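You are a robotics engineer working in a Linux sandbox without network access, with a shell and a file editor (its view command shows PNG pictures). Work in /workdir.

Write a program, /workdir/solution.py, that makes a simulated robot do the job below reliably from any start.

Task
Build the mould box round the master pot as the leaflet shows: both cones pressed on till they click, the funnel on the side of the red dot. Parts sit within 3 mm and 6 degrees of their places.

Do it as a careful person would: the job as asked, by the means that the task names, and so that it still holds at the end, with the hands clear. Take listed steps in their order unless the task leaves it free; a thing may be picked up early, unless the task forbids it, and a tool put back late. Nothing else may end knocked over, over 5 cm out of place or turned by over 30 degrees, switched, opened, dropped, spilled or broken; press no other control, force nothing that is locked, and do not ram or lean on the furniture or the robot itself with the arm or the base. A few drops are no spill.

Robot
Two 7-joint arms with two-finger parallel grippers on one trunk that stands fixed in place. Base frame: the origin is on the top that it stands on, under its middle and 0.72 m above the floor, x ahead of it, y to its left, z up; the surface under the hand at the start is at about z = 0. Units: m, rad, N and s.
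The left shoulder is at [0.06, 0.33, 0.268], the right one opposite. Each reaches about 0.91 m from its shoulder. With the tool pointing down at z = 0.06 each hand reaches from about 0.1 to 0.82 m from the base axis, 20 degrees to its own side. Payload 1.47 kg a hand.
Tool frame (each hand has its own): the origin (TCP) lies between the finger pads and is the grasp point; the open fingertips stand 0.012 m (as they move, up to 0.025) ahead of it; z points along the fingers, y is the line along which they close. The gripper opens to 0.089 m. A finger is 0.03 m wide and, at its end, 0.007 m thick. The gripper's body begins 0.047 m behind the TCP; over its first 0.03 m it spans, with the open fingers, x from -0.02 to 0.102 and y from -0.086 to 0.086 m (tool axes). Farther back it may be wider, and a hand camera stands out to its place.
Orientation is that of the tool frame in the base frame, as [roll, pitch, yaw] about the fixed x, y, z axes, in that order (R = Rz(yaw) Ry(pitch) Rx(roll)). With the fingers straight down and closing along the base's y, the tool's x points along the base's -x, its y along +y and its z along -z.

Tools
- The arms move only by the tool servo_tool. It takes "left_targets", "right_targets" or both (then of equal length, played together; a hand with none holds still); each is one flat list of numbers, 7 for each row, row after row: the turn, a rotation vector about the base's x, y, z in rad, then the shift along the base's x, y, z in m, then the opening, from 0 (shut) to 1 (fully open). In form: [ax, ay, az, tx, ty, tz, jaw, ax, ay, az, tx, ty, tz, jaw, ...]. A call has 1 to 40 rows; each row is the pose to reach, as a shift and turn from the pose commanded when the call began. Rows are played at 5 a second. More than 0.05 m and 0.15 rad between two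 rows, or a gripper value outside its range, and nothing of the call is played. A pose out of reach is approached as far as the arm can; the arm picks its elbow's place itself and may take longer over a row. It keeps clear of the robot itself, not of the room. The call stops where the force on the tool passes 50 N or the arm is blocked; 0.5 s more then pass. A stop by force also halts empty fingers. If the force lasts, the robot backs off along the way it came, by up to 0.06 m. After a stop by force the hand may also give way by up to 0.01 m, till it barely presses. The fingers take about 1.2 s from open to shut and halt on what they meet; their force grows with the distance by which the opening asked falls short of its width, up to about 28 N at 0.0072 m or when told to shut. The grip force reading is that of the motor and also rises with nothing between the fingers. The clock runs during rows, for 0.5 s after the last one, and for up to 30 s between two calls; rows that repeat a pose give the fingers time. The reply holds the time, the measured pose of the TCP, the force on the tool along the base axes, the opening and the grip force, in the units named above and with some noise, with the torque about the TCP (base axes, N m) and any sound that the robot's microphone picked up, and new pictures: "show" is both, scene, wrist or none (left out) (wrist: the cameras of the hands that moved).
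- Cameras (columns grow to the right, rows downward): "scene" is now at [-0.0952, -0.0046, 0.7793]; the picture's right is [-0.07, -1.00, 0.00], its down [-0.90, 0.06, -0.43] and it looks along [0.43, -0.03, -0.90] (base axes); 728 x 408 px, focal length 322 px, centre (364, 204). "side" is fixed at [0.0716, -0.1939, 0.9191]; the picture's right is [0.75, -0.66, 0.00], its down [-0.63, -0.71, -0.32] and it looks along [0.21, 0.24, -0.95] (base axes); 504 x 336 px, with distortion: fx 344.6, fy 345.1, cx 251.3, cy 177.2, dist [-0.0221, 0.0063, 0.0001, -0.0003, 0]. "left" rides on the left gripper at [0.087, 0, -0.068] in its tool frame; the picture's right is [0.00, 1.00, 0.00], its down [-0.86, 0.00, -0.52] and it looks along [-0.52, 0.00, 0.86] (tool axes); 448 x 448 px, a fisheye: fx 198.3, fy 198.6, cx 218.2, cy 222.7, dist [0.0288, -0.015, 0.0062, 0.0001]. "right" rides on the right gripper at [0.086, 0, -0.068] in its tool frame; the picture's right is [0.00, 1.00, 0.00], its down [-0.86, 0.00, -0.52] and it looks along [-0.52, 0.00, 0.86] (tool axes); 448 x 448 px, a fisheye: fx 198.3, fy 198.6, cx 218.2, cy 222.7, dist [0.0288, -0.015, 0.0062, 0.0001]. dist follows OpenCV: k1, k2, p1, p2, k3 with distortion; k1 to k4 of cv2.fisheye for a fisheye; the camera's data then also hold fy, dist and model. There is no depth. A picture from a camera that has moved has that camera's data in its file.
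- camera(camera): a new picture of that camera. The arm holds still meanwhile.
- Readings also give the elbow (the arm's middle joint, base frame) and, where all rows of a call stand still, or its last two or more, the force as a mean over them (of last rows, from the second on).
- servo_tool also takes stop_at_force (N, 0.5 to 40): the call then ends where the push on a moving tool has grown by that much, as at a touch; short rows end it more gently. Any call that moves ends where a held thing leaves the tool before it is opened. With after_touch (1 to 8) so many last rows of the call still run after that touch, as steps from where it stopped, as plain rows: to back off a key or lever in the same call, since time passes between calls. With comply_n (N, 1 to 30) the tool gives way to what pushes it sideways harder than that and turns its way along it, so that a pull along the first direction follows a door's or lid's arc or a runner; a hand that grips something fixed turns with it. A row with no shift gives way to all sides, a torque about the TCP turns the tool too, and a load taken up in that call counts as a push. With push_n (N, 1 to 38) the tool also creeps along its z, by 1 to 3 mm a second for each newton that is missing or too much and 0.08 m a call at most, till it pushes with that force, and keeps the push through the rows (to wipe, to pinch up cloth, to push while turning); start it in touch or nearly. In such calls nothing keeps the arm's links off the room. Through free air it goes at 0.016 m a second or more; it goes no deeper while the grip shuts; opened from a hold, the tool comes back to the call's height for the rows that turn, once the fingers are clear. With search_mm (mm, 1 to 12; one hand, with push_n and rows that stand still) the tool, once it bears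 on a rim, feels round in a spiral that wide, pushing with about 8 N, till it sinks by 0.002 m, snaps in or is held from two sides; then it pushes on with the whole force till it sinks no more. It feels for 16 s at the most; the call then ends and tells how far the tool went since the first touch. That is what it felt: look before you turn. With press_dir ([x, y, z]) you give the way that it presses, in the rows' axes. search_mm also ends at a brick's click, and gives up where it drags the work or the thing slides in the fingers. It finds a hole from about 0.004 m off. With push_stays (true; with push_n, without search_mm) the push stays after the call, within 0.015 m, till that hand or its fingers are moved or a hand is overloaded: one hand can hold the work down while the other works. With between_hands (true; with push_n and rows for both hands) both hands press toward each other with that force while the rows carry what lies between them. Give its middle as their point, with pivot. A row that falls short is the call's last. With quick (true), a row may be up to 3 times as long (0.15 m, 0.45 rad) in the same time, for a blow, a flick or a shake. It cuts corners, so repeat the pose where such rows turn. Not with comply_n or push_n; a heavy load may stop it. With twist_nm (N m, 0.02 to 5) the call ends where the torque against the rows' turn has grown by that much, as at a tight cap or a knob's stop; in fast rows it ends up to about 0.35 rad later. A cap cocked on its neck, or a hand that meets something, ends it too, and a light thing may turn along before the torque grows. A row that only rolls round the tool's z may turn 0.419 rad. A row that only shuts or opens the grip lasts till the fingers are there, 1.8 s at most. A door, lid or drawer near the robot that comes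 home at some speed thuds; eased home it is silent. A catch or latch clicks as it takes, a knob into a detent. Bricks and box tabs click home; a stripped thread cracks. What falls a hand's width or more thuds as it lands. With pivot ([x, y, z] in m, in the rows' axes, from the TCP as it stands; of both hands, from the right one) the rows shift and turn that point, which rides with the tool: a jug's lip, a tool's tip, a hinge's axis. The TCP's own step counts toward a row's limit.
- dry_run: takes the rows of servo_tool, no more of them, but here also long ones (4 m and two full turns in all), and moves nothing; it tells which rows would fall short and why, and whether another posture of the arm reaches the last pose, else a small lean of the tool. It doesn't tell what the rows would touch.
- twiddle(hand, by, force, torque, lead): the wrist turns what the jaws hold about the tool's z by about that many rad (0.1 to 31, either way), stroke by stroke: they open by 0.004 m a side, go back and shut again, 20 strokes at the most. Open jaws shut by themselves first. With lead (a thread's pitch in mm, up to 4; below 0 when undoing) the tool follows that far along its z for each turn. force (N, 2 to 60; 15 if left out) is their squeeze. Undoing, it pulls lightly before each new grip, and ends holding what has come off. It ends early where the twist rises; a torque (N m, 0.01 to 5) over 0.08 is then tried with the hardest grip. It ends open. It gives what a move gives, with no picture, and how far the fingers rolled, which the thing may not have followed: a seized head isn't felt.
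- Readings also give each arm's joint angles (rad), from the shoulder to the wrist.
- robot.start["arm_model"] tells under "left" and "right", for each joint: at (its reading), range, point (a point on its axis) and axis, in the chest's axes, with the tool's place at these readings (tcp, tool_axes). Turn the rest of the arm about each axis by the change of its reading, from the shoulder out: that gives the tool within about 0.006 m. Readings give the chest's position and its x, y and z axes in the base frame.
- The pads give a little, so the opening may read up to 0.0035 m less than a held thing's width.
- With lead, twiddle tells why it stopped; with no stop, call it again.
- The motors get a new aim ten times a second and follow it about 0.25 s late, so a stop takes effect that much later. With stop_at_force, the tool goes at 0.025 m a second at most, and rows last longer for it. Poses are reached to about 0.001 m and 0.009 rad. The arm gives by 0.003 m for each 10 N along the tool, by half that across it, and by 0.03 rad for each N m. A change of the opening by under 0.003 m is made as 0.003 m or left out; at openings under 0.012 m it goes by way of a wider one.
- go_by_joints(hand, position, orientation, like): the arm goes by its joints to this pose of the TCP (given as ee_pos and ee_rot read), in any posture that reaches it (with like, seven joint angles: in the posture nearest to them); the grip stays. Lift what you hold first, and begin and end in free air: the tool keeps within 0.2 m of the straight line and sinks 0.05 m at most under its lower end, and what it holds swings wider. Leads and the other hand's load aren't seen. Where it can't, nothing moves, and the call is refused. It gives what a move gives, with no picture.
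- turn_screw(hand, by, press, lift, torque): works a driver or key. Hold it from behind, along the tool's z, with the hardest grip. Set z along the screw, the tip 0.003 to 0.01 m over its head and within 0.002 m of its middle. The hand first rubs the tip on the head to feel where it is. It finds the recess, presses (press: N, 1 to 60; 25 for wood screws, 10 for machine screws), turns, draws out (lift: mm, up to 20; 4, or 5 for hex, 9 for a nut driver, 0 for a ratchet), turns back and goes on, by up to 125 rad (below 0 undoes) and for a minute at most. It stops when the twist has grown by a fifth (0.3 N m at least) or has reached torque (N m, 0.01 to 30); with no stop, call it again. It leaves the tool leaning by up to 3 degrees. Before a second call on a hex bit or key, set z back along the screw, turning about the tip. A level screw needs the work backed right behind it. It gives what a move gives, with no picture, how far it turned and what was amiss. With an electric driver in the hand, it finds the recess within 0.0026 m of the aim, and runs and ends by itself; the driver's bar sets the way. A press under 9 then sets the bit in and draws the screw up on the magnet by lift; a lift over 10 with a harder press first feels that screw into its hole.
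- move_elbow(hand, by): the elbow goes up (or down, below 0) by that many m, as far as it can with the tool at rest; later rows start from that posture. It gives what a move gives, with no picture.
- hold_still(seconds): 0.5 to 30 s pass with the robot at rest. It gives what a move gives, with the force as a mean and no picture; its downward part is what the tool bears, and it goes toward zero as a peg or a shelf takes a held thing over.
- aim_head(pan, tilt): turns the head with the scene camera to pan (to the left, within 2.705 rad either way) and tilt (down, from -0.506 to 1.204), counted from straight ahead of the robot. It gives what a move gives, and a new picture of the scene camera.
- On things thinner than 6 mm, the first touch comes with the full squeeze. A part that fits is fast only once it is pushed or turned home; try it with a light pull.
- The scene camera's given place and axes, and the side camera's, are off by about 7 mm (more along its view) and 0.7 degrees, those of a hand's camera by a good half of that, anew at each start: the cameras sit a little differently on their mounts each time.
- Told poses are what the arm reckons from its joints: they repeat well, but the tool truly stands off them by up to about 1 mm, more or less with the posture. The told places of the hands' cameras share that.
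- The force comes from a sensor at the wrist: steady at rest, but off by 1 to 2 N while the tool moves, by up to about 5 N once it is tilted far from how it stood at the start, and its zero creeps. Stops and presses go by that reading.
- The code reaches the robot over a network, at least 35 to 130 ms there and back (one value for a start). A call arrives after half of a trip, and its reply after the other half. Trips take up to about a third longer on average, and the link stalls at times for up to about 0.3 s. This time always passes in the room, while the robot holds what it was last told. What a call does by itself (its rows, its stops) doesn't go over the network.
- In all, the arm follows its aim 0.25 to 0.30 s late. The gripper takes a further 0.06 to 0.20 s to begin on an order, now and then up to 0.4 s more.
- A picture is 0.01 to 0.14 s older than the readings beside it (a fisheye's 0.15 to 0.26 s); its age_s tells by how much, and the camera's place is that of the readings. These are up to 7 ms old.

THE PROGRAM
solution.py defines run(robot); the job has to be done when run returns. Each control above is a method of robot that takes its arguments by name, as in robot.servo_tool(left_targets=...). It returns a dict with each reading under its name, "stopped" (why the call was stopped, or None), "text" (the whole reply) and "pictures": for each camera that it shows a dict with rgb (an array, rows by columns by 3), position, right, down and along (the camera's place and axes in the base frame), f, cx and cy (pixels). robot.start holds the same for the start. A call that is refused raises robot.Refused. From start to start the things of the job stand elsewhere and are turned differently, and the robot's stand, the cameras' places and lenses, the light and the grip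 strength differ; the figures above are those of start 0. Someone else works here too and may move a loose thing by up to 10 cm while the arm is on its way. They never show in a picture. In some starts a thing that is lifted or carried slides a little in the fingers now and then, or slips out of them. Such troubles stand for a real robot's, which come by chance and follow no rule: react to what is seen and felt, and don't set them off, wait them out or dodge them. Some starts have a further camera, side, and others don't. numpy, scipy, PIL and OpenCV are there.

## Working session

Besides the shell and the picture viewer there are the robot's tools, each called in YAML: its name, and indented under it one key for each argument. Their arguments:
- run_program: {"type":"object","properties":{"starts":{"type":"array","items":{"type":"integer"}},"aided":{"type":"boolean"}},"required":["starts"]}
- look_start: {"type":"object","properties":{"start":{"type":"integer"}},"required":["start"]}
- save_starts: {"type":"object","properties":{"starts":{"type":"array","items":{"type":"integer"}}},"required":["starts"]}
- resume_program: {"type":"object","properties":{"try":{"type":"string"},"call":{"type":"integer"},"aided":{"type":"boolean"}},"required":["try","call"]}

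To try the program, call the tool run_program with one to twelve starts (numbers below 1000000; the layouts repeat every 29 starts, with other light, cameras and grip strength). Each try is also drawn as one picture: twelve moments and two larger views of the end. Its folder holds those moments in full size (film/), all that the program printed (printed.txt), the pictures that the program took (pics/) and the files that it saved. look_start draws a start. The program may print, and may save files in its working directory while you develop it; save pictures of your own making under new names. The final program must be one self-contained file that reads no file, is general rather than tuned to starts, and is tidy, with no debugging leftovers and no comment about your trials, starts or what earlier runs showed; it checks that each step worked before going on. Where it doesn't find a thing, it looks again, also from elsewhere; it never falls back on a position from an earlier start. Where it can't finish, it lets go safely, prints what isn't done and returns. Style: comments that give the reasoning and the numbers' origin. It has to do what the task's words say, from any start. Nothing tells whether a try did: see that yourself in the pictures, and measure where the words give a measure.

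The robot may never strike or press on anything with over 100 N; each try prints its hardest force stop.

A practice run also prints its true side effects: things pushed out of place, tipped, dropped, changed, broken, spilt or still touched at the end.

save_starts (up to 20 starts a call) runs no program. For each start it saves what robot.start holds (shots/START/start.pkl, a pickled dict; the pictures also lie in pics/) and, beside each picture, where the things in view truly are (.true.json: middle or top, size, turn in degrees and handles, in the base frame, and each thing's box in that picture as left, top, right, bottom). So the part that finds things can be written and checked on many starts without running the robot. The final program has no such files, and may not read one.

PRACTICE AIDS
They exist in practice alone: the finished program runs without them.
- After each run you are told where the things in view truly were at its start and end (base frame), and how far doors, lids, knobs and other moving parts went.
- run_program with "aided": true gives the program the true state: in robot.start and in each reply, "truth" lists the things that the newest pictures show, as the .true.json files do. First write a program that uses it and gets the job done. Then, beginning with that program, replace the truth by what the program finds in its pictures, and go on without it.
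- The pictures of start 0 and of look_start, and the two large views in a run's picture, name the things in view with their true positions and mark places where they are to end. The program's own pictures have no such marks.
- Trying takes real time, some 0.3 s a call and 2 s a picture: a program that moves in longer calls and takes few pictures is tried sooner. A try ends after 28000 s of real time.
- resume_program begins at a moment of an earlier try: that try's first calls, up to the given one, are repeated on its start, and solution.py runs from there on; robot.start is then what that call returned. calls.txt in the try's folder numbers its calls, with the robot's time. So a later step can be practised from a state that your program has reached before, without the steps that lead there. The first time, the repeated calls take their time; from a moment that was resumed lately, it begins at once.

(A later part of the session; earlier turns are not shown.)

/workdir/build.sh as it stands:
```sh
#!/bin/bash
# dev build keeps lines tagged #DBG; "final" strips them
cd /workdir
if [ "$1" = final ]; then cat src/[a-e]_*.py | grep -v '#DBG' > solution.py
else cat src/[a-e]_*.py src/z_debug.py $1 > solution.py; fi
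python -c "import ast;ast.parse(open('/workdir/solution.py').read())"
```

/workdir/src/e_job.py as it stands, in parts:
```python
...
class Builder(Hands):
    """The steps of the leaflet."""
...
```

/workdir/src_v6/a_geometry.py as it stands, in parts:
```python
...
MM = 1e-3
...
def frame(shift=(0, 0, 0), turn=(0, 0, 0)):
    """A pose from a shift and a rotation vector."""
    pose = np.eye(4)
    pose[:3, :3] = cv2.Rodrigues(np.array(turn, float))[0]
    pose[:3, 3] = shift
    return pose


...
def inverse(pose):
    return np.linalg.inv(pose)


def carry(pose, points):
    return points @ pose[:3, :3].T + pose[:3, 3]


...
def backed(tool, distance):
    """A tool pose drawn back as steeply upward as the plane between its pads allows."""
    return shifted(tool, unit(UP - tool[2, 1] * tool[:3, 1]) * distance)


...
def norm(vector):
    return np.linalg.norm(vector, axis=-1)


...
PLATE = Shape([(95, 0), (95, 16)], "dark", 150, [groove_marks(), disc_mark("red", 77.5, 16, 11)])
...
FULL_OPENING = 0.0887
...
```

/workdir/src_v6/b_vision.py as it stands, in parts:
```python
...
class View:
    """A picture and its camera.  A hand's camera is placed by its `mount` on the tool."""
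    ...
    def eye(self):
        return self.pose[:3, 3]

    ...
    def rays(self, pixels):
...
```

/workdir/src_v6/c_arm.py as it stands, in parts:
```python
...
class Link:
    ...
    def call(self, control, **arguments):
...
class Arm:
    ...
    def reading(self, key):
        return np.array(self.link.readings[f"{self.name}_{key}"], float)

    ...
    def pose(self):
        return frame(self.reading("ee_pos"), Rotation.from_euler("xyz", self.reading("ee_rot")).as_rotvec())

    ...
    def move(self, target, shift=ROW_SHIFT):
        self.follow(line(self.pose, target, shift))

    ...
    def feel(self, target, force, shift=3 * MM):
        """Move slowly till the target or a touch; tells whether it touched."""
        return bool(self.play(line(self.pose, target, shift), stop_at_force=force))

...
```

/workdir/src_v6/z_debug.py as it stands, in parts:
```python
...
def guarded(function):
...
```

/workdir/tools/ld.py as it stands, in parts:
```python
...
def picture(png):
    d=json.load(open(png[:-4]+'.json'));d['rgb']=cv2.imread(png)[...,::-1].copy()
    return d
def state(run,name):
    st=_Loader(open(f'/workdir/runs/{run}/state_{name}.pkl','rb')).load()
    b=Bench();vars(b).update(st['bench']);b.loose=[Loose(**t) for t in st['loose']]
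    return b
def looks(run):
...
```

```bash
cd /workdir && cat > exp/r5.py <<'EOF'
def run(robot):
    print(robot.start["text"])
    b = Builder(robot)
    arm = b.arms[1]
    arm.jaw = arm.opening / FULL_OPENING
    print(arm.link.call("hold_still", seconds=1)["text"])
    for name in ("scene", "side", "right"):
        try:
            robot.camera(camera=name)
        except Exception as e:
            print(e)
run = guarded(run)
EOF
./build.sh exp/r5.py
```

```text
(no output)
```

resume_program:
  try: "044_start114"
  call: 135
  aided: true

```text
start 114: the program ran to its end; ended at 226 s after 4 calls; force stops 0; side effects: none; picture: runs/045_start114/film.png
truly, at the start (base frame, m): master pot middle [0.118, 0.093, 0.024], turned -109.0 degrees; long wall middle [0.207, 0.315, 0.046], turned -90.0 degrees; short wall middle [0.317, 0.315, 0.046], turned -90.0 degrees; long wall middle [0.262, 0.315, 0.046], turned -90.0 degrees; short wall middle [0.372, 0.315, 0.046], turned -90.0 degrees; pouring bridge middle [0.086, -0.065, 0.012], turned -96.0 degrees; weight pin middle [0.237, -0.091, 0.01], turned 174.0 degrees; small funnel middle [0.481, -0.105, 0.021], turned 171.0 degrees; register cone middle [0.183, 0.103, 0.007], turned -70.0 degrees; register cone middle [0.179, 0.029, 0.007], turned 100.0 degrees; mould box leaflet middle [0.533, 0.179, 0.128], turned -93.0 degrees
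truly, at the end (base frame, m): master pot middle [0.117, 0.093, 0.024], turned -109.0 degrees; long wall middle [0.207, 0.315, 0.046], turned -90.0 degrees; short wall middle [0.317, 0.315, 0.046], turned -90.0 degrees; long wall middle [0.262, 0.315, 0.046], turned -90.0 degrees; short wall middle [0.372, 0.315, 0.046], turned -90.0 degrees; pouring bridge middle [0.086, -0.065, 0.012], turned -96.0 degrees; weight pin middle [0.237, -0.091, 0.01], turned 174.0 degrees; small funnel middle [0.481, -0.105, 0.021], turned 171.0 degrees; register cone middle [0.341, -0.079, 0.007], turned 114.0 degrees; register cone middle [0.187, 0.031, 0.007], turned 20.0 degrees; mould box leaflet middle [0.533, 0.179, 0.128], turned -93.0 degrees
time_s: 223.3
left_ee_pos: [-0.0302, 0.8404, 0.3399]
left_ee_rot: [-3.141, 0.0, 1.749]
left_force: [0.4, 0.4, -0.1]
left_ft_torque: [-0.05, 0.06, 0.0]
left_opening: 0.0887
left_grip_force: 0.1
left_joint angles: [-1.77, 0.14, 0.026, 1.552, -0.003, 1.45, 0.007]
left_elbow: [0.043, 0.4212, 0.5511]
right_ee_pos: [0.1836, 0.0415, 0.0328]
right_ee_rot: [-3.14, 0.091, 1.855]
right_force: [-0.2, -0.7, 2.1]
right_ft_torque: [-0.05, -0.08, -0.01]
right_opening: 0.0304
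right_grip_force: 0.1
right_joint angles: [0.684, 0.206, 0.565, 2.461, -0.286, 0.6, -0.368]
right_elbow: [0.1218, -0.2431, 0.546]
right joints allow a turn about the tool's z of: [3.491, -3.142]
chest position: [-0.0002, 0.0001, 0.2681]
chest axes: [[1.0, 0.0, 0.0], [0.0, 1.0, 0.0], [0.0, 0.0, 1.0]]
head pan, tilt: [0.202, 1.14]
stopped in row 12 (right hand): the force on the tool changed by as much as was asked; the commanded pose now lies on the row's line, as far along as the tool got
time_s: 224.9
left_ee_pos: [-0.0302, 0.8404, 0.34]
left_ee_rot: [-3.141, 0.0, 1.749]
left_force: [0.4, 0.4, -0.1]
left_mean force: [0.34, 0.45, -0.16]
left_ft_torque: [-0.05, 0.06, 0.0]
left_opening: 0.0887
left_grip_force: 0.1
left_joint angles: [-1.768, 0.14, 0.026, 1.552, -0.003, 1.45, 0.007]
left_elbow: [0.043, 0.4212, 0.5511]
right_ee_pos: [0.1837, 0.0415, 0.0328]
right_ee_rot: [-3.14, 0.091, 1.855]
right_force: [-0.3, 0.3, 0.1]
right_mean force: [-0.11, 0.28, 0.2]
right_ft_torque: [-0.03, -0.04, 0.01]
right_opening: 0.0304
right_grip_force: 0.2
right_joint angles: [0.684, 0.206, 0.565, 2.461, -0.284, 0.6, -0.368]
right_elbow: [0.1218, -0.2431, 0.546]
chest position: [-0.0002, 0.0001, 0.2681]
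chest axes: [[1.0, 0.0, 0.0], [0.0, 1.0, 0.0], [0.0, 0.0, 1.0]]
head pan, tilt: [0.202, 1.14]
finished, real 131s
```

```bash
cd /workdir && ls runs/045_start114/pics; python3 -c "
import cv2,glob,numpy as np
fs=sorted(glob.glob('runs/045_start114/pics/*.png'))
print(fs)
ims=[cv2.imread(f) for f in fs[-3:]]
ims=[cv2.resize(i,None,fx=600/i.shape[0],fy=600/i.shape[0]) for i in ims]
cv2.imwrite('view/a.png',np.hstack(ims[-2:]))
"
```

```text
167_scene.json
167_scene.png
168_side.json
168_side.png
169_right.json
169_right.png
['runs/045_start114/pics/167_scene.png', 'runs/045_start114/pics/168_side.png', 'runs/045_start114/pics/169_right.png']
```

View /workdir/view/a.png

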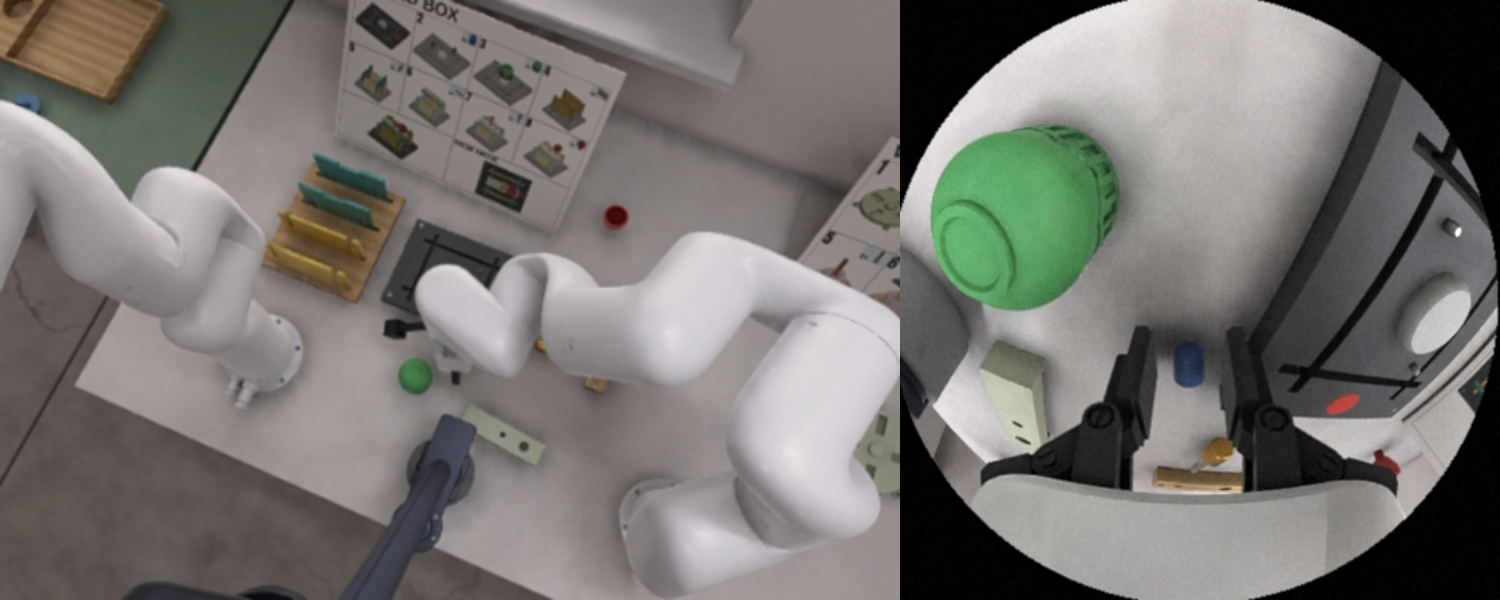

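```bash
cd /workdir && cat > exp/r5.py <<'EOF'
def run(robot):
    b = Builder(robot)
    arm = b.arms[1]
    arm.jaw = arm.opening / FULL_OPENING
    def p(tag, r=None):
        print(tag, b.link.readings["time_s"], np.round(arm.pose[:3, 3] * 1000, 1), arm.reading("force"), arm.reading("ft_torque"), str(r)[:20])
    p("start")
    top = arm.pose
    near = backed(top, -0.057)
    p("felt 4", arm.feel(near, 4, 5 * MM))
    for k in range(3):
        b.link.call("hold_still", seconds=0.5); p("rest")
    arm.move(top); p("up")
    for k in range(3):
        b.link.call("hold_still", seconds=0.5); p("rest")
    p("felt 4 after rest", arm.feel(near, 4, 5 * MM))
    arm.move(top); p("up")
    p("felt 4 no rest", arm.feel(near, 4, 5 * MM))
    arm.move(top); p("up")
    for k in range(1, 7):
        p("piece", arm.feel(backed(top, -0.0095 * k), 10, 5 * MM))
    arm.move(top); p("up")
    b.link.call("hold_still", seconds=2); p("rest")
    for f in (3, 2.5, 2, 1.5):
        p(f"felt {f}", arm.feel(near, f, 5 * MM))
        arm.move(top); p("up")
        b.link.call("hold_still", seconds=2); p("rest")
run = guarded(run)
EOF
./build.sh exp/r5.py
```

```text
(no output)
```

resume_program:
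  try: "044_start114"
  call: 134
  aided: true

```text
start 114: the program ran to its end; ended at 279 s after 32 calls; force stops 1, the hardest at 50 N; side effects: none; picture: runs/046_start114/film.png
truly, at the start (base frame, m): master pot middle [0.118, 0.093, 0.024], turned -109.0 degrees; long wall middle [0.207, 0.315, 0.046], turned -90.0 degrees; short wall middle [0.317, 0.315, 0.046], turned -90.0 degrees; long wall middle [0.262, 0.315, 0.046], turned -90.0 degrees; short wall middle [0.372, 0.315, 0.046], turned -90.0 degrees; pouring bridge middle [0.086, -0.065, 0.012], turned -96.0 degrees; weight pin middle [0.237, -0.091, 0.01], turned 174.0 degrees; small funnel middle [0.481, -0.105, 0.021], turned 171.0 degrees; register cone middle [0.183, 0.103, 0.007], turned -70.0 degrees; register cone middle [0.179, 0.029, 0.007], turned 100.0 degrees; mould box leaflet middle [0.533, 0.179, 0.128], turned -93.0 degrees
truly, at the end (base frame, m): master pot middle [0.117, 0.093, 0.024], turned -109.0 degrees; long wall middle [0.207, 0.315, 0.046], turned -90.0 degrees; short wall middle [0.317, 0.315, 0.046], turned -90.0 degrees; long wall middle [0.262, 0.315, 0.046], turned -90.0 degrees; short wall middle [0.372, 0.315, 0.046], turned -90.0 degrees; pouring bridge middle [0.086, -0.065, 0.012], turned -96.0 degrees; weight pin middle [0.237, -0.091, 0.01], turned 174.0 degrees; small funnel middle [0.481, -0.105, 0.021], turned 171.0 degrees; register cone middle [0.341, -0.079, 0.007], turned 114.0 degrees; register cone middle [0.187, 0.031, 0.007], turned 20.0 degrees; mould box leaflet middle [0.533, 0.179, 0.128], turned -93.0 degrees
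start 219.9 [183.6  41.5  87. ] [-0.2  0.3 -0.1] [-0.04 -0.03  0.  ] None
felt 4 223.3 [183.9  41.6  33. ] [-0.1  0.2  0. ] [-0.03 -0.03  0.  ] True
rest 224.4 [183.9  41.6  33.1] [-0.2  0.4  0.2] [-0.04 -0.03  0.  ] None
rest 225.6 [183.9  41.6  33.1] [-0.1  0.3  0.1] [-0.04 -0.02  0.01] None
rest 226.7 [183.9  41.6  33.1] [-0.2  0.4  0.1] [-0.05 -0.04  0.  ] None
up 227.9 [183.3  41.   87.4] [-0.4  0.3 -0.1] [-0.05 -0.06 -0.01] None
rest 229.0 [183.4  41.2  87.1] [-0.3  0.1 -0.2] [-0.02 -0.03 -0.01] None
rest 230.1 [183.4  41.2  87.1] [-0.4  0.1 -0.2] [-0.01 -0.05  0.  ] None
rest 231.3 [183.4  41.2  87.1] [-0.2  0.3 -0.2] [-0.04 -0.02 -0.01] None
felt 4 after rest 234.7 [184.5  41.8  32.9] [-0.4 -0.5  1.3] [-0.03 -0.06 -0.02] True
up 235.8 [182.8  41.9  87. ] [-0.1  0.7 -0.1] [-0.1  -0.02 -0.01] None
felt 4 no rest 239.2 [184.3  41.5  33. ] [-0.2  0.3  0. ] [-0.04 -0.03  0.01] True
up 240.3 [182.5  41.4  86.7] [-0.2  0.   0. ] [ 0.   -0.02  0.  ] None
piece 241.4 [183.8  41.9  77.7] [-0.2  0.2  0.1] [-0.02 -0.02  0.  ] False
piece 242.5 [183.9  40.9  67.6] [-0.1  0.4  0.1] [-0.05 -0.02  0.  ] False
piece 243.6 [183.7  41.9  59.4] [-0.4  0.1  0.1] [ 0.   -0.07  0.01] False
piece 244.9 [183.9  41.3  48.9] [-0.2  0.3  0.2] [-0.03 -0.04  0.02] False
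piece 246.0 [184.   41.1  39.5] [-0.2  0.2 -0.1] [-0.02 -0.03  0.  ] False
piece 247.4 [184.2  42.3  32.9] [-0.1  0.3 -0.1] [-0.04 -0.02  0.01] True
up 248.5 [182.2  40.8  87.1] [-0.2  0.2  0.1] [-0.03 -0.02  0.  ] None
rest 251.1 [182.2  40.8  86.8] [-0.2  0.4 -0.1] [-0.05 -0.03 -0.01] None
felt 3 254.4 [184.9  41.6  33.1] [-0.1  0.3  0.1] [-0.04 -0.02  0.  ] True
up 255.5 [182.9  41.3  86.7] [-0.2 -0.2  0. ] [0.02 0.   0.  ] None
rest 258.2 [182.7  41.8  86.8] [ 0.   0.1 -0.2] [-0.02 -0.01  0.  ] None
felt 2.5 261.5 [185.   41.8  32.9] [-0.3 -0.2  0.4] [ 0.   -0.03 -0.01] True
up 262.6 [182.5  40.5  86.8] [-0.2  0.2 -0.1] [-0.03 -0.02  0.  ] None
rest 265.2 [182.7  40.7  86.6] [-0.1  0.4 -0.1] [-0.06 -0.02  0.  ] None
felt 2 268.5 [184.   41.5  32.9] [-0.2  0.3 -0.1] [-0.05 -0.02  0.  ] True
up 269.6 [183.3  42.   87.1] [ 0.1  0.2 -0.1] [-0.04  0.01  0.  ] None
rest 272.2 [183.5  42.1  86.9] [ 0.1  0.2 -0.2] [-0.03  0.03  0.  ] None
felt 1.5 275.5 [184.   40.9  32.9] [-0.3  0.   0. ] [ 0.   -0.05  0.01] True
up 276.6 [183.5  41.8  86.9] [-0.2  0.2  0.1] [-0.01 -0.05  0.  ] None
rest 279.3 [183.7  41.9  86.8] [-0.2  0.2 -0.1] [-0.02 -0.03  0.  ] None
finished, real 169s
```

```bash
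cd /workdir && cat src/a_geometry.py | sed -n 95,374p
```

```text
def azimuth(vector):
    return np.arctan2(vector[1], vector[0])


def level(angle):
    return np.array([np.cos(angle), np.sin(angle), 0.0])


def lean_of(pose):
    """The angle between a part's own z axis and the vertical."""
    return np.arccos(np.clip(pose[2, 2], -1, 1))


def tool_pose(position, heading, tilt=0.0):
    """Fingers down and the camera toward `heading`; a positive tilt lifts the camera's side."""
    return spot(*position, heading) @ frame(turn=(0, -tilt, 0)) @ FINGERS_DOWN


def lean_turn(tool):
    """The rotation vector that has taken a tool's fingers away from straight down."""
    return unit(np.cross(tool[:3, 2], UP)) * np.arccos(np.clip(-tool[2, 2], -1, 1))


def leans(tool):
    return tool[2, 2] > -np.cos(25 * DEG)


def upright(tool):
    return turned(tool, -lean_turn(tool), tool[:3, 3])


def between(start, end, share):
    pose = frame(turn=turn_between(start, end) * share) @ start
    pose[:3, 3] = start[:3, 3] + (end[:3, 3] - start[:3, 3]) * share
    return pose


def apart(first, second):
    """The distance and the angle between two poses."""
    return np.array([norm(first[:3, 3] - second[:3, 3]), norm(turn_between(first, second))])


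def box_span(origin, rays, low, high):
    """Where rays enter and leave an axis-aligned box (they miss it if enter > leave)."""
    rays = np.where(np.abs(rays) < 1e-9, 1e-9, rays)
    first, second = (low - origin) / rays, (high - origin) / rays
    return np.minimum(first, second).max(-1), np.maximum(first, second).min(-1)


# --------------------------------------------------------------------------- shapes

class Shape:
    """An anticlockwise outline in the x-z plane, either extruded along y or spun round z.

    The origin is the middle of the bottom.  `tint` names the colour channel in which
    the shape stands out; `marks` are further edges on its top, as (channel, points,
    tangents, outward directions).
    """

    def __init__(self, half_outline, tint, thickness=None, marks=()):
        half = np.array(half_outline, float) * MM
        self.outline = np.vstack([half, half[::-1] * [-1, 1]])
        self.tint, self.marks, self.spun = tint, marks, thickness is None
        width = half[:, 0].max()
        self.depth = width if self.spun else thickness * MM / 2
        self.low = np.array([-width, -self.depth, half[:, 1].min()])
        self.high = np.array([width, self.depth, half[:, 1].max()])
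        self.box = np.array([[self.low, self.high]])
        self.middle = (self.low + self.high) / 2
        self.radius = norm(self.high - self.middle)
        self.sides = np.roll(self.outline, -1, 0) - self.outline
        self.normals = unit(self.sides[:, ::-1] * [1, -1])
        self.ridges = self._spun_ridges(len(half)) if self.spun else self._extruded_ridges()
        self.skin = self._skin()

    def _spun_ridges(self, count):
        """Points on the outer edges, 2.6 mm apart, as (point, tangent, the two faces' normals)."""
        rows = []
        for i in range(count):
            radius, height = self.outline[i]
            for angle in np.linspace(0, 2 * np.pi, max(12, int(radius * 2400)), endpoint=False):
                out = level(angle)
                faces = [out * n[0] + UP * n[1] for n in (self.normals[i - 1], self.normals[i])]
                if self._convex(i):
                    rows.append([out * radius + UP * height, np.cross(UP, out), *faces])
        return np.array(rows)

    def _extruded_ridges(self):
        """The same for a prism, whose straight edges need a point only every 5 mm."""
        rows, across = [], np.array([0.0, 1.0, 0.0])

        def lift(flat):
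            return np.array([flat[0], 0.0, flat[1]])

        for i, corner in enumerate(self.outline):
            side, face = lift(self.sides[i]), lift(self.normals[i])
            for share in spread(norm(side), 5 * MM):
                for sign in (-1, 1):
                    point = lift(corner) + side * share + across * sign * self.depth
                    rows.append([point, unit(side), face, across * sign])
            if self._convex(i):
                # A wall's ends are only 6 mm wide but tell where it is lengthwise: sample densely.
                for share in spread(2 * self.depth, max(self.depth / 6, 1.2 * MM)):
                    point = lift(corner) + across * (2 * share - 1) * (self.depth - 0.8 * MM)
                    rows.append([point, across, lift(self.normals[i - 1]), face])
        return np.array(rows)

    def _convex(self, i):
        return self.sides[i - 1] @ self.normals[i] > 0

    def _skin(self):
        """Points on the surface, 5 mm apart (10 on large things): the shape as an obstacle."""
        pitch = 5 * MM if self.radius < 0.125 else 10 * MM
        counts = np.ceil((self.high - self.low) / pitch).astype(int) + 1
        axes = [np.linspace(*span) for span in zip(self.low, self.high, counts)]
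        grid = np.stack(np.meshgrid(*axes), -1).reshape(-1, 3)
        gap = self.distance(grid)
        return np.vstack([grid[(gap < 1e-6) & (gap > -0.8 * pitch)], self.ridges[:, 0]])

    def distance(self, points):
        """Signed distance of points (in the shape's frame) from its surface."""
        first = np.hypot(points[..., 0], points[..., 1]) if self.spun else points[..., 0]
        offset = np.stack([first, points[..., 2]], -1)[..., None, :] - self.outline
        share = np.clip((offset * self.sides).sum(-1) / (self.sides ** 2).sum(-1), 0, 1)
        gap = norm(offset - share[..., None] * self.sides).min(-1)
        rise = np.where(self.sides[:, 1] == 0, 1e-12, self.sides[:, 1])
        along = offset[..., 1] / rise
        passed = (offset[..., 1] > 0) != (offset[..., 1] > self.sides[:, 1])
        inside = (passed & (offset[..., 0] < along * self.sides[:, 0])).sum(-1) % 2 == 1
        gap = np.where(inside, -gap, gap)
        return gap if self.spun else np.maximum(gap, np.abs(points[..., 1]) - self.depth)

    def edges(self, eye):
        """The edges seen from `eye`, as a list like `marks`: the silhouette, then the marks."""
        point, tangent, first, second = self.ridges.transpose(1, 0, 2)
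        facing = [((eye - point) * face).sum(1) > 0 for face in (first, second)]
        rim = list(np.stack([point, tangent, unit(first + second)], 1)[facing[0] != facing[1]])
        if self.spun:
            rim += self._flanks(eye)
        marks = [mark for mark in self.marks if eye[2] > mark[1][0, 2]]
        return [(self.tint, *np.array(rim).transpose(1, 0, 2)), *marks]

    def _flanks(self, eye):
        """The lines along which the sight grazes each cone-shaped section."""
        rows = []
        for i in range(len(self.outline) // 2 - 1):
            (radius, height), side, face = self.outline[i], self.sides[i], self.normals[i]
            if face[0] < 0.05:
                continue
            cosine = (radius - face[1] * (eye[2] - height) / face[0]) / (norm(eye[:2]) + 1e-9)
            for sign in (-1, 1) if abs(cosine) < 1 else ():
                out = level(azimuth(eye) + sign * np.arccos(cosine))
                slope = out * side[0] + UP * side[1]
                for share in spread(norm(side), 2 * MM):
                    rows.append([out * radius + UP * height + slope * share, unit(slope),
                                 out * face[0] + UP * face[1]])
        return rows

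    def blocks(self, eye, points, beyond=False):
        """Which sight lines from the eye to the points (or on beyond them) meet the shape."""
        rays = points - eye
        enter, leave = box_span(eye, rays, self.low, self.high)
        enter = np.maximum(enter, 1.0 if beyond else 0.0)
        leave = leave if beyond else np.minimum(leave, 1.0)
        hit = enter < leave
        if hit.any():
            steps = np.linspace(enter[hit], leave[hit], 14, axis=1)[:, 1:-1, None]
            hit[hit] = (self.distance(eye + steps * rays[hit, None]) < 0).any(1)
        return hit


def spread(length, spacing):
    """Evenly spread shares of a length, clear of its ends."""
    count = max(1, int(round(length / spacing)))
    return (np.arange(count) + 0.5) / count


def disc_mark(tint, x, z, radius):
    """The rim of a level dot or hole."""
    out = np.array([level(a) for a in np.linspace(0, 2 * np.pi, 24, endpoint=False)])
    return tint, (np.array([x, 0, z]) + radius * out) * MM, np.cross(UP, out), out


def groove_marks():
    """The upper edges of the four grooves (6.5 mm wide) between their crossings."""
    rows = []
    for along, across, offset, reach in (((1, 0, 0), (0, 1, 0), 44, 46), ((0, 1, 0), (1, 0, 0), 53, 37)):
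        along, across = np.array(along, float), np.array(across, float)
        for side, edge in itertools.product((-1, 1), repeat=2):
            for step in [*np.linspace(-reach, reach, 14), -reach - 17, reach + 17]:
                point = along * step + across * (side * offset + edge * 3.25) + UP * 16
                rows.append([point * MM, along, across * edge])
    return ("dark", *np.array(rows).transpose(1, 0, 2))


# The plate's x axis points at the red dot, the bridge's at the funnel's hole.
PLATE = Shape([(95, 0), (95, 16)], "dark", 150, [groove_marks(), disc_mark("red", 77.5, 16, 11)])
BOSS = Shape([(22.5, 16), (21, 26)], None)
PEG = Shape([(2.5, 0), (2.5, 7.5)], None)
RACK = Shape([(85, 0), (85, 16)], "wood", 194)
HOLDER = Shape([(55, 0), (55, 19)], "wood", 30)     # a block that is not part of the job
COLUMN = Shape([(50, 0), (50, 400)], None)          # the trunk, or an arm's pedestal
CONE = Shape([(7.9, 0), (6.7, 17.2), (5, 19), (2.4, 20)], "blue")
POT = Shape([(25.3, 0), (25.3, 32), (23.1, 39), (17.7, 44), (11.5, 45.5), (11.5, 48)], "green")
LONG_WALL = Shape([(68, 0), (70, 2), (70, 84), (58, 84), (56.5, 80), (56.5, 42), (49.5, 42), (49.5, 80),
                   (48, 84)], "yellow", 6)
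SHORT_WALL = Shape([(40.5, 0), (40.5, 42), (47.5, 42), (47.5, 0), (59, 0), (61, 2), (61, 84), (19, 84),
                    (18, 76)], "teal", 6)
BRIDGE = Shape([(57, 8), (57, 0), (64, 0), (64, 24)], "sage", 34,
               [disc_mark("dark", 0, 24, 4.4), disc_mark("dark", 36, 24, 7.3)])
PIN = Shape([(2, 0), (3.3, 1.5), (3.3, 40), (10, 40), (10, 59), (9, 60)], "brass")
FUNNEL = Shape([(5.3, 0), (6.4, 1.5), (6.4, 12), (9.3, 12), (20, 29.5), (20, 42)], "red")

WALLS = (LONG_WALL, SHORT_WALL)

PLATE_TOP = 16 * MM
RED_DOT = Shape([(11, 0), (11, 0.2)], "red"), spot(77.5 * MM, 0, PLATE_TOP)
BOSS_TOP = 26.5 * MM
PEGS = (spot(36 * MM, 27 * MM, PLATE_TOP), spot(-36 * MM, -27 * MM, PLATE_TOP))

# The walls stand 55 mm apart in the rack, 4 mm above the table, the long ones first.
RACK_SLOTS = [(shape, spot(0, y * MM, 4 * MM)) for shape, y in
              ((LONG_WALL, -82.5), (LONG_WALL, -27.5), (SHORT_WALL, 27.5), (SHORT_WALL, 82.5))]


# --------------------------------------------------------------------------- the gripper

FULL_OPENING = 0.0887
AMPLE = 0.02        # more clearance than this makes no difference


def tip_ahead(opening):
    """How far the fingertips stand ahead of the TCP: 12 to 25 mm, as the linkage swings them on an arc."""
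    return np.interp(opening, [0, 0.013, 0.027, 0.04, 0.053, 0.071, 0.089],
                     [0.0243, 0.0247, 0.0246, 0.0236, 0.0219, 0.018, 0.012])


def gripper_boxes(opening):
    """The gripper as boxes (low corner, high corner) in the tool frame; the pads come first."""
    tip, pad = tip_ahead(opening) / MM, opening / 2 / MM
    boxes = []
    for (x, y, z) in (((-15, 15), (pad, pad + 7), (tip - 20, tip)),            # pad
                      ((-15, 15), (pad, pad + 12), (tip - 45, tip - 19)),      # finger
                      ((-15, 15), (pad, pad + 26), (-50, tip - 42)),           # its hinge
                      ((-8, 8), (pad + 5, min(pad + 48, 86)), (-85, tip - 58))):   # knuckle
        boxes += [(x, y, z), (x, (-y[1], -y[0]), z)]
    boxes += [((-23, 33), (-53, 53), (-85, -47)),       # body
              ((-38, 38), (-53, 53), (-160, -85)),
              ((-58, -35), (-20, 20), (-125, -85)),     # block on its back
              ((30, 108), (-23, 23), (-130, -47)),      # camera and bracket
              ((-48, 48), (-48, 48), (-290, -160))]     # wrist
    return np.array(boxes, float).transpose(0, 2, 1) * MM


def clearances(pose, boxes, obstacles):
    """Each box's least distance from obstacle points (negative: inside), up to AMPLE."""
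    points = carry(inverse(pose), obstacles)
    near = ((points > boxes[:, 0].min(0) - AMPLE) & (points < boxes[:, 1].max(0) + AMPLE)).all(1)
    return box_distances(boxes, points[near, None]).min(0, initial=AMPLE)


def box_distances(boxes, points):
    outside = np.maximum(boxes[:, 0] - points, points - boxes[:, 1])
    return norm(np.maximum(outside, 0)) + np.minimum(outside.max(-1), 0)


def lowest_points(pose, boxes, axis=UP):
    """The height of each box's lowest corner, or its like along another axis."""
    return axis @ pose[:3, 3] + (boxes * (axis @ pose[:3, :3])).min(1).sum(1)


def gap_between(first, second):
    """The least distance between two grippers, each given as (pose, opening), up to AMPLE."""
    shares = np.stack(np.meshgrid(*[np.linspace(0, 1, 5)] * 3), -1).reshape(-1, 1, 3)
    gaps = []
    for (pose, opening), (other, other_opening) in ((first, second), (second, first)):
        low, high = gripper_boxes(other_opening).transpose(1, 0, 2)
        points = carry(other, (low + shares * (high - low)).reshape(-1, 3))
        gaps.append(clearances(pose, gripper_boxes(opening), points).min())
    return min(gaps)
```

```bash
cd /workdir && cat tools/ld.py; cat runs/046_start114/calls.txt | sed -n 132,170p
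```

```text
import sys,json,glob,time,pickle,os
sys.path[:0]=['/workdir','/workdir/tools']
import solution as S
from solution import *
from solution import _Loader
S.trace=lambda *w: print(*w)
def picture(png):
    d=json.load(open(png[:-4]+'.json'));d['rgb']=cv2.imread(png)[...,::-1].copy()
    return d
def state(run,name):
    st=_Loader(open(f'/workdir/runs/{run}/state_{name}.pkl','rb')).load()
    b=Bench();vars(b).update(st['bench']);b.loose=[Loose(**t) for t in st['loose']]
    return b
def looks(run):
    out=[]
    with open(f'/workdir/runs/{run}/looks.pkl','rb') as f:
        while True:
            try: out.append(_Loader(f).load())
            except EOFError: break
    pngs=sorted(p for p in glob.glob(f'/workdir/runs/{run}/pics/*.png') if ('left' in p or 'right' in p) and '/000_' not in p)
    pngs.sort(key=lambda p:int(os.path.basename(p).split('_')[0]))
    for l,p in zip(out,pngs): l['png']=p
    return {l['calls']:l for l in out}
def view(run,call):
    l=looks(run)[call]
    v=View(picture(l['png']),l['tool'],l['mount'],l['opening']); v.look=l
    return v
def tile(v,things,matches=(),size=400,pad=25):
    im=np.clip(v.rgb,0,255).astype(np.uint8)[...,::-1]
    P=np.vstack([v.pixels(carry(p,e[1])) for s,p in things for e in s.edges(carry(inverse(p),v.eye))])
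    lo=np.maximum(P.min(0)-pad,0).astype(int);hi=np.minimum(P.max(0)+pad,v.size).astype(int)
    sc=size/max(hi-lo)
    im=cv2.resize(im[lo[1]:hi[1],lo[0]:hi[0]],None,fx=sc,fy=sc,interpolation=cv2.INTER_CUBIC)
    F=[m[3][m[5]] for m in matches if m[0] is v]
    for pts,c in ((np.vstack(F) if F else [],(0,255,0)),(P,(255,0,255))):
        for q in pts: cv2.circle(im,tuple(int(a) for a in np.round((q-lo+.5)*sc-.5)),1,c,-1)
    out=np.zeros((size,size,3),np.uint8); out[:im.shape[0],:im.shape[1]]=im[:size,:size]
    return out
def save(tiles,path='/workdir/view/m.png',cols=4):
    h=max(t.shape[0] for t in tiles); w=max(t.shape[1] for t in tiles)
    im=np.zeros((h*((len(tiles)-1)//cols+1),w*min(cols,len(tiles)),3),np.uint8)
    for i,t in enumerate(tiles): im[i//cols*h:i//cols*h+t.shape[0],i%cols*w:i%cols*w+t.shape[1]]=t
    cv2.imwrite(path,im)
def bgr(v): return np.ascontiguousarray(np.clip(v.rgb,0,255).astype(np.uint8)[...,::-1])
132 218.6 s servo_tool
133 218.8 s camera
134 219.9 s servo_tool
135 223.3 s servo_tool
136 224.4 s hold_still
137 225.6 s hold_still
138 226.7 s hold_still
139 227.9 s servo_tool
140 229.0 s hold_still
141 230.1 s hold_still
142 231.3 s hold_still
143 234.7 s servo_tool
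144 235.8 s servo_tool
145 239.2 s servo_tool
146 240.3 s servo_tool
147 241.4 s servo_tool
148 242.5 s servo_tool
149 243.6 s servo_tool
150 244.9 s servo_tool
151 246.0 s servo_tool
152 247.4 s servo_tool
153 248.5 s servo_tool
154 251.1 s hold_still
155 254.4 s servo_tool
156 255.5 s servo_tool
157 258.2 s hold_still
158 261.5 s servo_tool
159 262.6 s servo_tool
160 265.2 s hold_still
161 268.5 s servo_tool
162 269.6 s servo_tool
163 272.2 s hold_still
164 275.5 s servo_tool
165 276.6 s servo_tool
166 279.3 s hold_still
```

```bash
cd /workdir && ls -d runs/*start85 runs/*start27 runs/*start56 2>/dev/null; for d in runs/03[3-6]_start85; do sed -n 7,40p $d/log.txt | cut -c1-200; done; python3 -c "
import cv2
i=cv2.imread('runs/045_start114/pics/169_right.png')
cv2.imwrite('view/a.png',cv2.resize(cv2.convertScaleAbs(i[225:345,130:320],alpha=2.0),None,fx=7,fy=7,interpolation=cv2.INTER_CUBIC))
"
```

```text
runs/034_start85
[34 61s]    fit sure: x [ 0.1 -0.1 -0.  -0.  -0.  19.9] swell -0.5 merit 0.67 n 37
[34 61s] map BRIDGE[ 85 -65] l0 y-97 g1 e[-1  0  0] | CONE[179  29] l95 y100 g2 e[0 0 0] | CONE[182 103] l95 y-70 g2 e[-1  0  0] | HOLDER[ 260 -170] l0 y179 g1 | FUNNEL[ 484 -110] l0 y123 g0 | POT[115
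[34 61s] CHECKPOINT prepared real 53s
[34 61s] ===== the first cone
[34 61s]    16 picks
[36 61s] plan right cost 8.4 pick [186  92  27] h-70 t-5 open 23 place [294  87  56] h120 t66 refused 0
[39 70s]    fit found: x [-0.1  0.5 -0.  -0.  -0.  -1.9] swell -0.3 merit 0.80 n 36
[41 74s] TROUBLE the fingers touched something on the way to it
[44 78s] map POT[117  93] l0 y6 g1 e[-1  0  0] | CONE[182 104] l95 y-71 g1 e[-1  1  0] ; all: BCCFHPP
[48 84s]    fit sure: x [-0.   0.  -0.   0.   0.  -1.3] swell -0.2 merit 0.76 n 37
[48 84s] map POT[117  92] l0 y10 g1 e[-1 -1  0] | CONE[182 103] l95 y-71 g1 e[-1  0  0] ; all: BCCFHPP
[61 103s]    tumbled: [0.37 0.29 0.7  0.47 0.44 0.   0.78 0.4 ] [179 113   9] h109 t-85
[61 103s]    fit tumbled: x [0.2 0.3 0.5 8.2 2.5 4.2] swell -0.2 merit 0.86 n 146
[61 103s] map CONE[182 103] l95 y-71 g2 e[-1  0  1] ; all: BCCFHPP
[61 103s]    16 picks
[63 103s] plan right cost 10.6 pick [186  93  27] h-71 t-5 open 23 place [294  87  56] h120 t66 refused 0
[66 114s]    fit found: x [-0.  -0.1 -0.  -0.  -0.  -0.1] swell -0.4 merit 0.78 n 38
[68 118s] TROUBLE the fingers touched something on the way to it
[71 122s] map POT[117  93] l0 y2 g1 e[-1  0  0] | CONE[182 105] l0 y5 g1 e[-1  2  3] ; all: BCCFHPP
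[75 127s]    fit sure: x [ 0.  -0.  -0.   0.   0.   7.8] swell -0.2 merit 0.81 n 37
[75 127s] map POT[117  93] l0 y-0 g1 e[-1  0  0] | CONE[182 103] l95 y-71 g1 e[-1  0  0] ; all: BCCFHPP
[80 136s] unwind right [-0.063  0.648  1.382  2.251 -0.826  0.939 -0.857]
[82 143s] park right [-1.934  0.977  2.428  2.246 -0.578  1.707  0.661]
[92 162s]    tumbled: [0.36 0.3  0.65 0.44 0.39 0.   0.76 0.46] [179 113   9] h109 t-85
[92 162s]    fit tumbled: x [0.4 0.1 0.4 6.1 2.  1.3] swell -0.3 merit 0.88 n 145
[92 162s] map CONE[182 103] l95 y-71 g2 e[-1  0  1] ; all: BCCFHPP
[92 162s]    16 picks
[94 162s] plan right cost 12.5 pick [186  93  27] h-71 t-5 open 23 place [294  87  56] h120 t66 refused 0
[97 172s]    fit found: x [-0.1  0.1 -0.  -0.  -0.  -0.8] swell -0.3 merit 0.74 n 38
[99 177s] TROUBLE the fingers touched something on the way to it
[102 180s] map POT[116  93] l0 y3 g1 e[-2  0  0] | CONE[182 104] l95 y-70 g1 e[-1  1  0] ; all: BCCFHPP
[106 186s]    fit sure: x [-0.   0.  -0.   0.   0.  -0.1] swell -0.2 merit 0.84 n 37
[106 186s] map POT[117  93] l0 y13 g1 e[-1  0  0] | CONE[182 103] l95 y-71 g1 e[-1  0  0] ; all: BCCFHPP
[111 194s] unwind right [ 0.154  0.325  1.112  2.29  -0.44   0.754 -1.117]
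```

View /workdir/view/a.png

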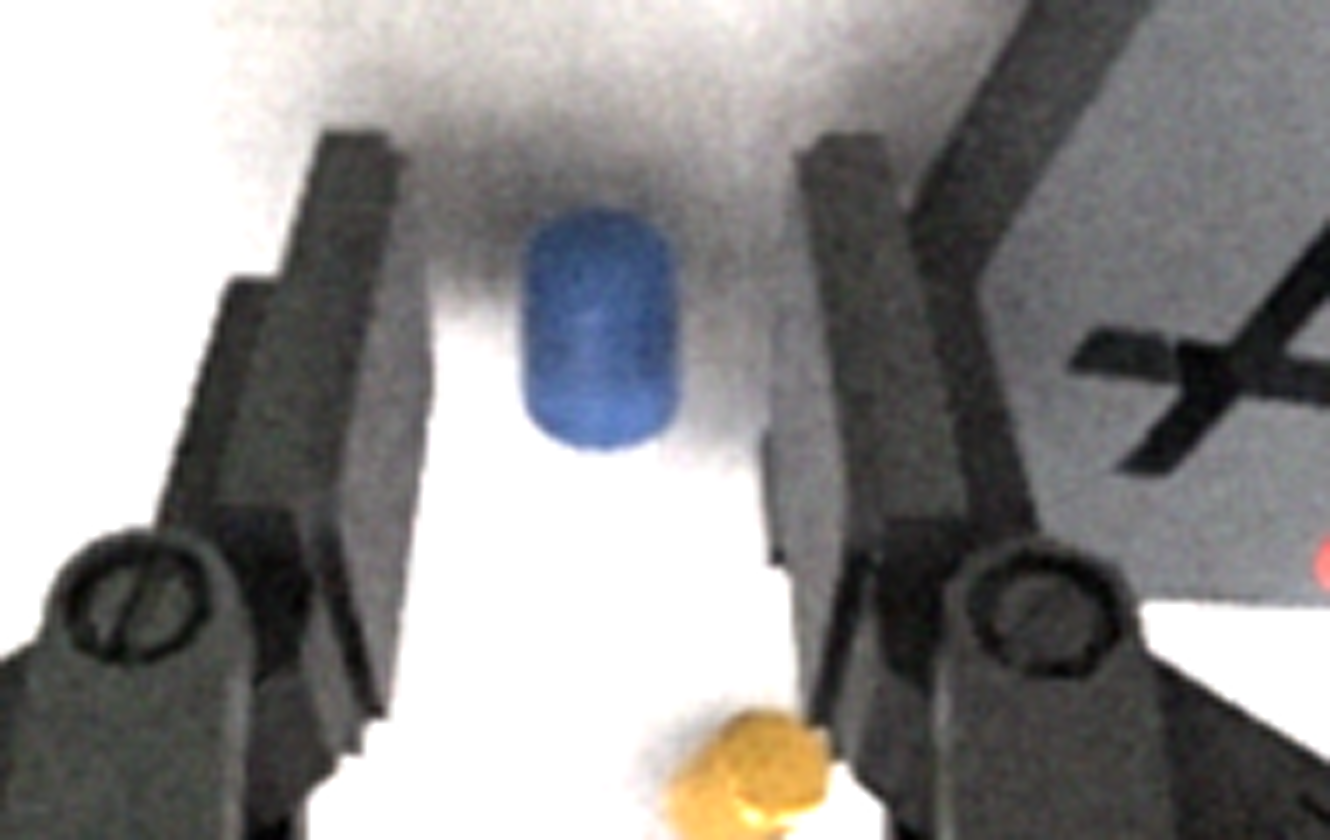

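```bash
cd /workdir && sed -n 1,110p src/b_vision.py
```

```text
# --------------------------------------------------------------------------- pictures

# Channels, as weights of red, green and blue; they are linear across a blurred edge.  Where
# the weights add up to zero they ignore grey things and shadows.  The pale bridge needs a
# share of brightness too, to stand out from the yellow walls, but none on its shaded faces.
CHANNELS = {"blue": (-0.5, -0.5, 1), "green": (-0.5, 1, -0.5), "red": (1, -0.5, -0.5),
            "yellow": (-0.5, 1, -0.5), "teal": (-1, 0.5, 0.5), "brass": (0.5, 0.5, -1),
            "sage": (-0.7, 1.7, -0.7), "olive": (0, 1.2, -1.2), "wood": (0.7, 0, -0.7),
            "dark": (-1 / 3,) * 3, "light": (1 / 3,) * 3}
IN_SHADE = {"sage": "olive"}
# Colour classes after white balance: hue from, hue to (degrees), saturation from, to.  Each
# spans its part's lit and shaded faces, and ends about halfway to the next colour on the table.
CLASSES = {"blue": (200, 240, 0.36, 1), "green": (100, 150, 0.33, 1), "red": (345, 372, 0.5, 1),
           "yellow": (39.5, 60, 0.46, 1), "teal": (143, 198, 0.2, 1), "brass": (36, 54, 0.42, 1),
           "sage": (58, 112, 0.045, 0.3), "wood": (22, 39, 0.24, 0.6)}


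class View:
    """A picture and its camera.  A hand's camera is placed by its `mount` on the tool."""

    def __init__(self, picture, tool=None, mount=None, opening=None):
        told = from_axes(*(picture[key] for key in ("right", "down", "along", "position")))
        self.pose = told if tool is None else tool @ mount
        self.tool, self.opening = tool, opening
        self.focal = np.array([picture["f"], picture.get("fy", picture["f"])])
        self.centre = np.array([picture["cx"], picture["cy"]])
        self.bend = picture["dist"] if picture.get("model") == "fisheye" else None
        rgb = picture["rgb"].astype(np.float32)
        self.size = np.array(rgb.shape[1::-1])
        self.rgb = rgb * (190 / self._white(rgb)).astype(np.float32)    # the table's grey in any light
        self._channels, self._hsv = {}, None

    def _white(self, rgb):
        """The table is the brightest large grey surface; a gripper may fill the lowest quarter."""
        pixels = rgb[:int(len(rgb) * 0.75):2, ::2].reshape(-1, 3)
        pixels = pixels[np.ptp(pixels, axis=1) < 0.3 * pixels.max(1)]
        bright = pixels.mean(1)
        return np.median(pixels[bright >= 0.65 * np.percentile(bright, 93)], axis=0)

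    @property
    def eye(self):
        return self.pose[:3, 3]

    def _stretch(self, angle):
        return 1 + sum(k * angle ** (2 * i + 2) for i, k in enumerate(self.bend))

    def pixels(self, points, pose=None):
        pose = self.pose if pose is None else pose
        local = (points - pose[:3, 3]) @ pose[:3, :3]
        if self.bend is None:
            scale = 1 / np.maximum(local[..., 2], 1e-6)
        else:
            radius = norm(local[..., :2]) + 1e-12
            angle = np.arctan2(radius, local[..., 2])
            scale = angle * self._stretch(angle) / radius
        return self.centre + self.focal * local[..., :2] * scale[..., None]

    def rays(self, pixels):
        flat = (pixels - self.centre) / self.focal
        radius = norm(flat)[..., None] + 1e-12
        if self.bend is None:
            angle = np.arctan(radius)
        else:
            angle = radius
            for _ in range(5):
                angle = radius / self._stretch(angle)
        return np.concatenate([flat / radius * np.sin(angle), np.cos(angle)], -1) @ self.pose[:3, :3].T

    def on_level(self, pixels, height):
        """Where the pixels' rays meet a level plane."""
        rays = self.rays(pixels)
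        return self.eye + rays * ((height - self.eye[2]) / np.minimum(rays[..., 2:], -1e-3))

    def shows(self, points):
        """Which points lie in the picture, and not behind the camera's own gripper."""
        pixels = self.pixels(points)
        inside = ((pixels > 2) & (pixels < self.size - 3)).all(-1)
        if self.bend is not None:
            inside &= norm(pixels - self.size / 2) < self.size[0] / 2 - 7
        if self.tool is not None:
            back = inverse(self.tool)
            eye = carry(back, self.eye)
            # The soft pads stand about a millimetre farther out than the reading says.
            boxes, margin = gripper_boxes(self.opening + 2 * MM)[:9], np.array([0.7, 0, 0.7]) * MM
            enter, leave = box_span(eye, (carry(back, points) - eye)[..., None, :],
                                    boxes[:, 0] - margin, boxes[:, 1] + margin)
            inside &= ~((enter < leave) & (enter < 1) & (leave > 0)).any(-1)
        return inside

    def channel(self, tint):
        if tint not in self._channels:
            self._channels[tint] = self.rgb @ np.float32(CHANNELS[tint])
        return self._channels[tint]

    def mask(self, tint):
        """The pixels of a colour class."""
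        if self._hsv is None:
            smooth = cv2.GaussianBlur(self.rgb, (0, 0), 0.7 if self.bend is None else 1.0)
            self._hsv = cv2.cvtColor(smooth, cv2.COLOR_RGB2HSV).transpose(2, 0, 1)
        hue, saturation, value = self._hsv
        first, last, least, most = CLASSES[tint]
        darkest = 80 if tint == "sage" else 30      # below that, grain makes up colours
        return (((hue - first) % 360 <= last - first) & (saturation >= least)
                & (saturation <= most) & (value > darkest))

    def sample(self, image, points):
        """An image's values at a 2-D array of points in space."""
        return sample(image, self.pixels(points))
```

```bash
cd /workdir && cat > /tmp/rib.py <<'EOF'
import sys; sys.path[:0]=['/workdir','/workdir/tools']
from ld import *
L=looks('044_start114')
l=L[133]
pic=picture('/workdir/runs/045_start114/pics/169_right.png')
v=View(pic,np.eye(4),l['mount'],0.0304)
def bp(px,py,z):
    p=np.array([130+(px+.5)/7-.5,225+(py+.5)/7-.5]); r=v.rays(p[None])[0]
    return np.round((v.eye+r*(z/1000-v.eye[2])/r[2])*1000,1)
print('tip corners', bp(322,130,24.4),bp(385,130,24.4),bp(820,133,24.4),bp(880,133,24.4))
for z in (5,10,15,17,19): print('rib',z,bp(228,280,z),bp(282,276,z))
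def bx(px,py,x):
    p=np.array([130+(px+.5)/7-.5,225+(py+.5)/7-.5]); r=v.rays(p[None])[0]
    return np.round((v.eye+r*(x/1000-v.eye[0])/r[0])*1000,1)
for x in (15,10,7,5): print('rib top',x,bx(160,525,x),bx(215,500,x))
st=state('044_start114','prepared')
tool=frame((0.1836, 0.0415, 0.0328),Rotation.from_euler('xyz',[-3.14, 0.091, 1.855]).as_rotvec())
P=carry(inverse(tool)@st.plate,PLATE.ridges[:,0])
P=P[(abs(P[:,0])<0.02)&(abs(P[:,1])<0.04)&(P[:,2]<0.022)]
print(np.round(P*1000,1))
EOF
python3 /tmp/rib.py
```

```text
tip corners [ 13.7 -23.   24.4] [ 13.8 -17.7  24.4] [13.7 17.7 24.4] [13.6 22.7 24.4]
rib 5 [ 14.9 -26.3   5. ] [ 15.5 -22.2   5. ]
rib 10 [ 10.1 -28.3  10. ] [ 10.8 -23.9  10. ]
rib 15 [  5.3 -30.3  15. ] [  6.  -25.6  15. ]
rib 17 [  3.4 -31.1  17. ] [  4.1 -26.3  17. ]
rib 19 [  1.5 -31.9  19. ] [  2.2 -27.   19. ]
rib top 15 [ 15.  -25.8 -16.8] [ 15.  -22.8 -14.6]
rib top 10 [ 10.  -27.9 -13.2] [ 10.  -24.6 -10.8]
rib top 7 [  7.  -29.1 -11. ] [  7.  -25.7  -8.5]
rib top 5 [  5.  -29.9  -9.6] [  5.  -26.5  -7. ]
[[-15.2  24.8  18.2]
 [-10.4  26.2  17.8]
 [ -5.7  27.5  17.3]
 [ -0.9  28.9  16.9]
 [  3.9  30.3  16.5]
 [  8.7  31.7  16. ]
 [ 13.5  33.1  15.6]
 [ 18.3  34.5  15.1]]
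```

```bash
cd /workdir && python3 - <<'EOF'
import glob,re,numpy as np
rows=[]
for d in sorted(glob.glob('runs/03[3-6]_start*')+glob.glob('runs/04[34]_start*')):
    L=open(d+'/log.txt').readlines()
    for i,l in enumerate(L):
        m=re.search(r'gripped (\S+) of (\S+); off \[(.*?)\]',l)
        if m:
            o=np.array(m[3].split(),float); rows.append((np.linalg.norm(o),d,m[1],m[2],o))
rows.sort(key=lambda r:-r[0])
print(len(rows)); 
for r in rows[:15]: print(r)
EOF
grep -l "touched something" runs/03[3-6]_start*/log.txt runs/04[34]_start*/log.txt | while read f; do echo $f $(grep -c "touched something" $f); done; cat runs/034_start85/printed.txt; grep -h TROUBLE runs/03[56]_start*/log.txt runs/04[34]_start*/log.txt | sed 's/^\[[^]]*\] //' | sort | uniq -c | sort -rn
```

```text
792
(np.float64(8.232860985101109), 'runs/036_start92', '39.9', '40', array([-0.8, -3.3,  7.5]))
(np.float64(6.345076831686122), 'runs/035_start63', '39.1', '40', array([-0.7, -2.9,  5.6]))
(np.float64(4.3943145085439665), 'runs/044_start114', '14.3', '15', array([ 0.9, -0.1,  4.3]))
(np.float64(2.437211521390788), 'runs/043_start108', '33.9', '34', array([-0.3, -0.3,  2.4]))
(np.float64(1.9235384061671343), 'runs/035_start79', '34.0', '34', array([-0.3, -0. ,  1.9]))
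(np.float64(1.5684387141358123), 'runs/034_start58', '38.8', '40', array([-1. ,  0.5, -1.1]))
(np.float64(1.5264337522473748), 'runs/034_start60', '5.9', '6', array([0. , 1.3, 0.8]))
(np.float64(1.5165750888103102), 'runs/043_start108', '33.9', '34', array([0.5, 0.6, 1.3]))
(np.float64(1.5000000000000002), 'runs/034_start61', '15.1', '15', array([-1. ,  0.2, -1.1]))
(np.float64(1.4764823060233403), 'runs/034_start85', '40.0', '40', array([-0.9,  1.1, -0.4]))
(np.float64(1.445683229480096), 'runs/043_start103', '15.2', '15', array([0.7, 1.2, 0.4]))
(np.float64(1.4177446878757827), 'runs/044_start117', '6.0', '6', array([-1.1,  0.4, -0.8]))
(np.float64(1.3564659966250536), 'runs/043_start105', '19.5', '20', array([ 0.2,  0.6, -1.2]))
(np.float64(1.3453624047073711), 'runs/035_start83', '6.0', '6', array([-0.9, -0.8,  0.6]))
(np.float64(1.3416407864998738), 'runs/036_start93', '6.1', '6', array([-0.8, -0.4, -1. ]))
runs/034_start85/log.txt 3
runs/044_start114/log.txt 10
runs/044_start121/log.txt 1
The mould box is built.
finished, real 740s
     26 TROUBLE review: the first short wall
     26 TROUBLE it slipped
     11 TROUBLE the fingers touched something on the way to it
      8 TROUBLE it could not be made out
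      4 TROUBLE the fingers did not close on it
      3 TROUBLE review: the second short wall
      2 TROUBLE review: the second long wall
      2 TROUBLE it is not seen in its place
      1 TROUBLE it is not as it was
```

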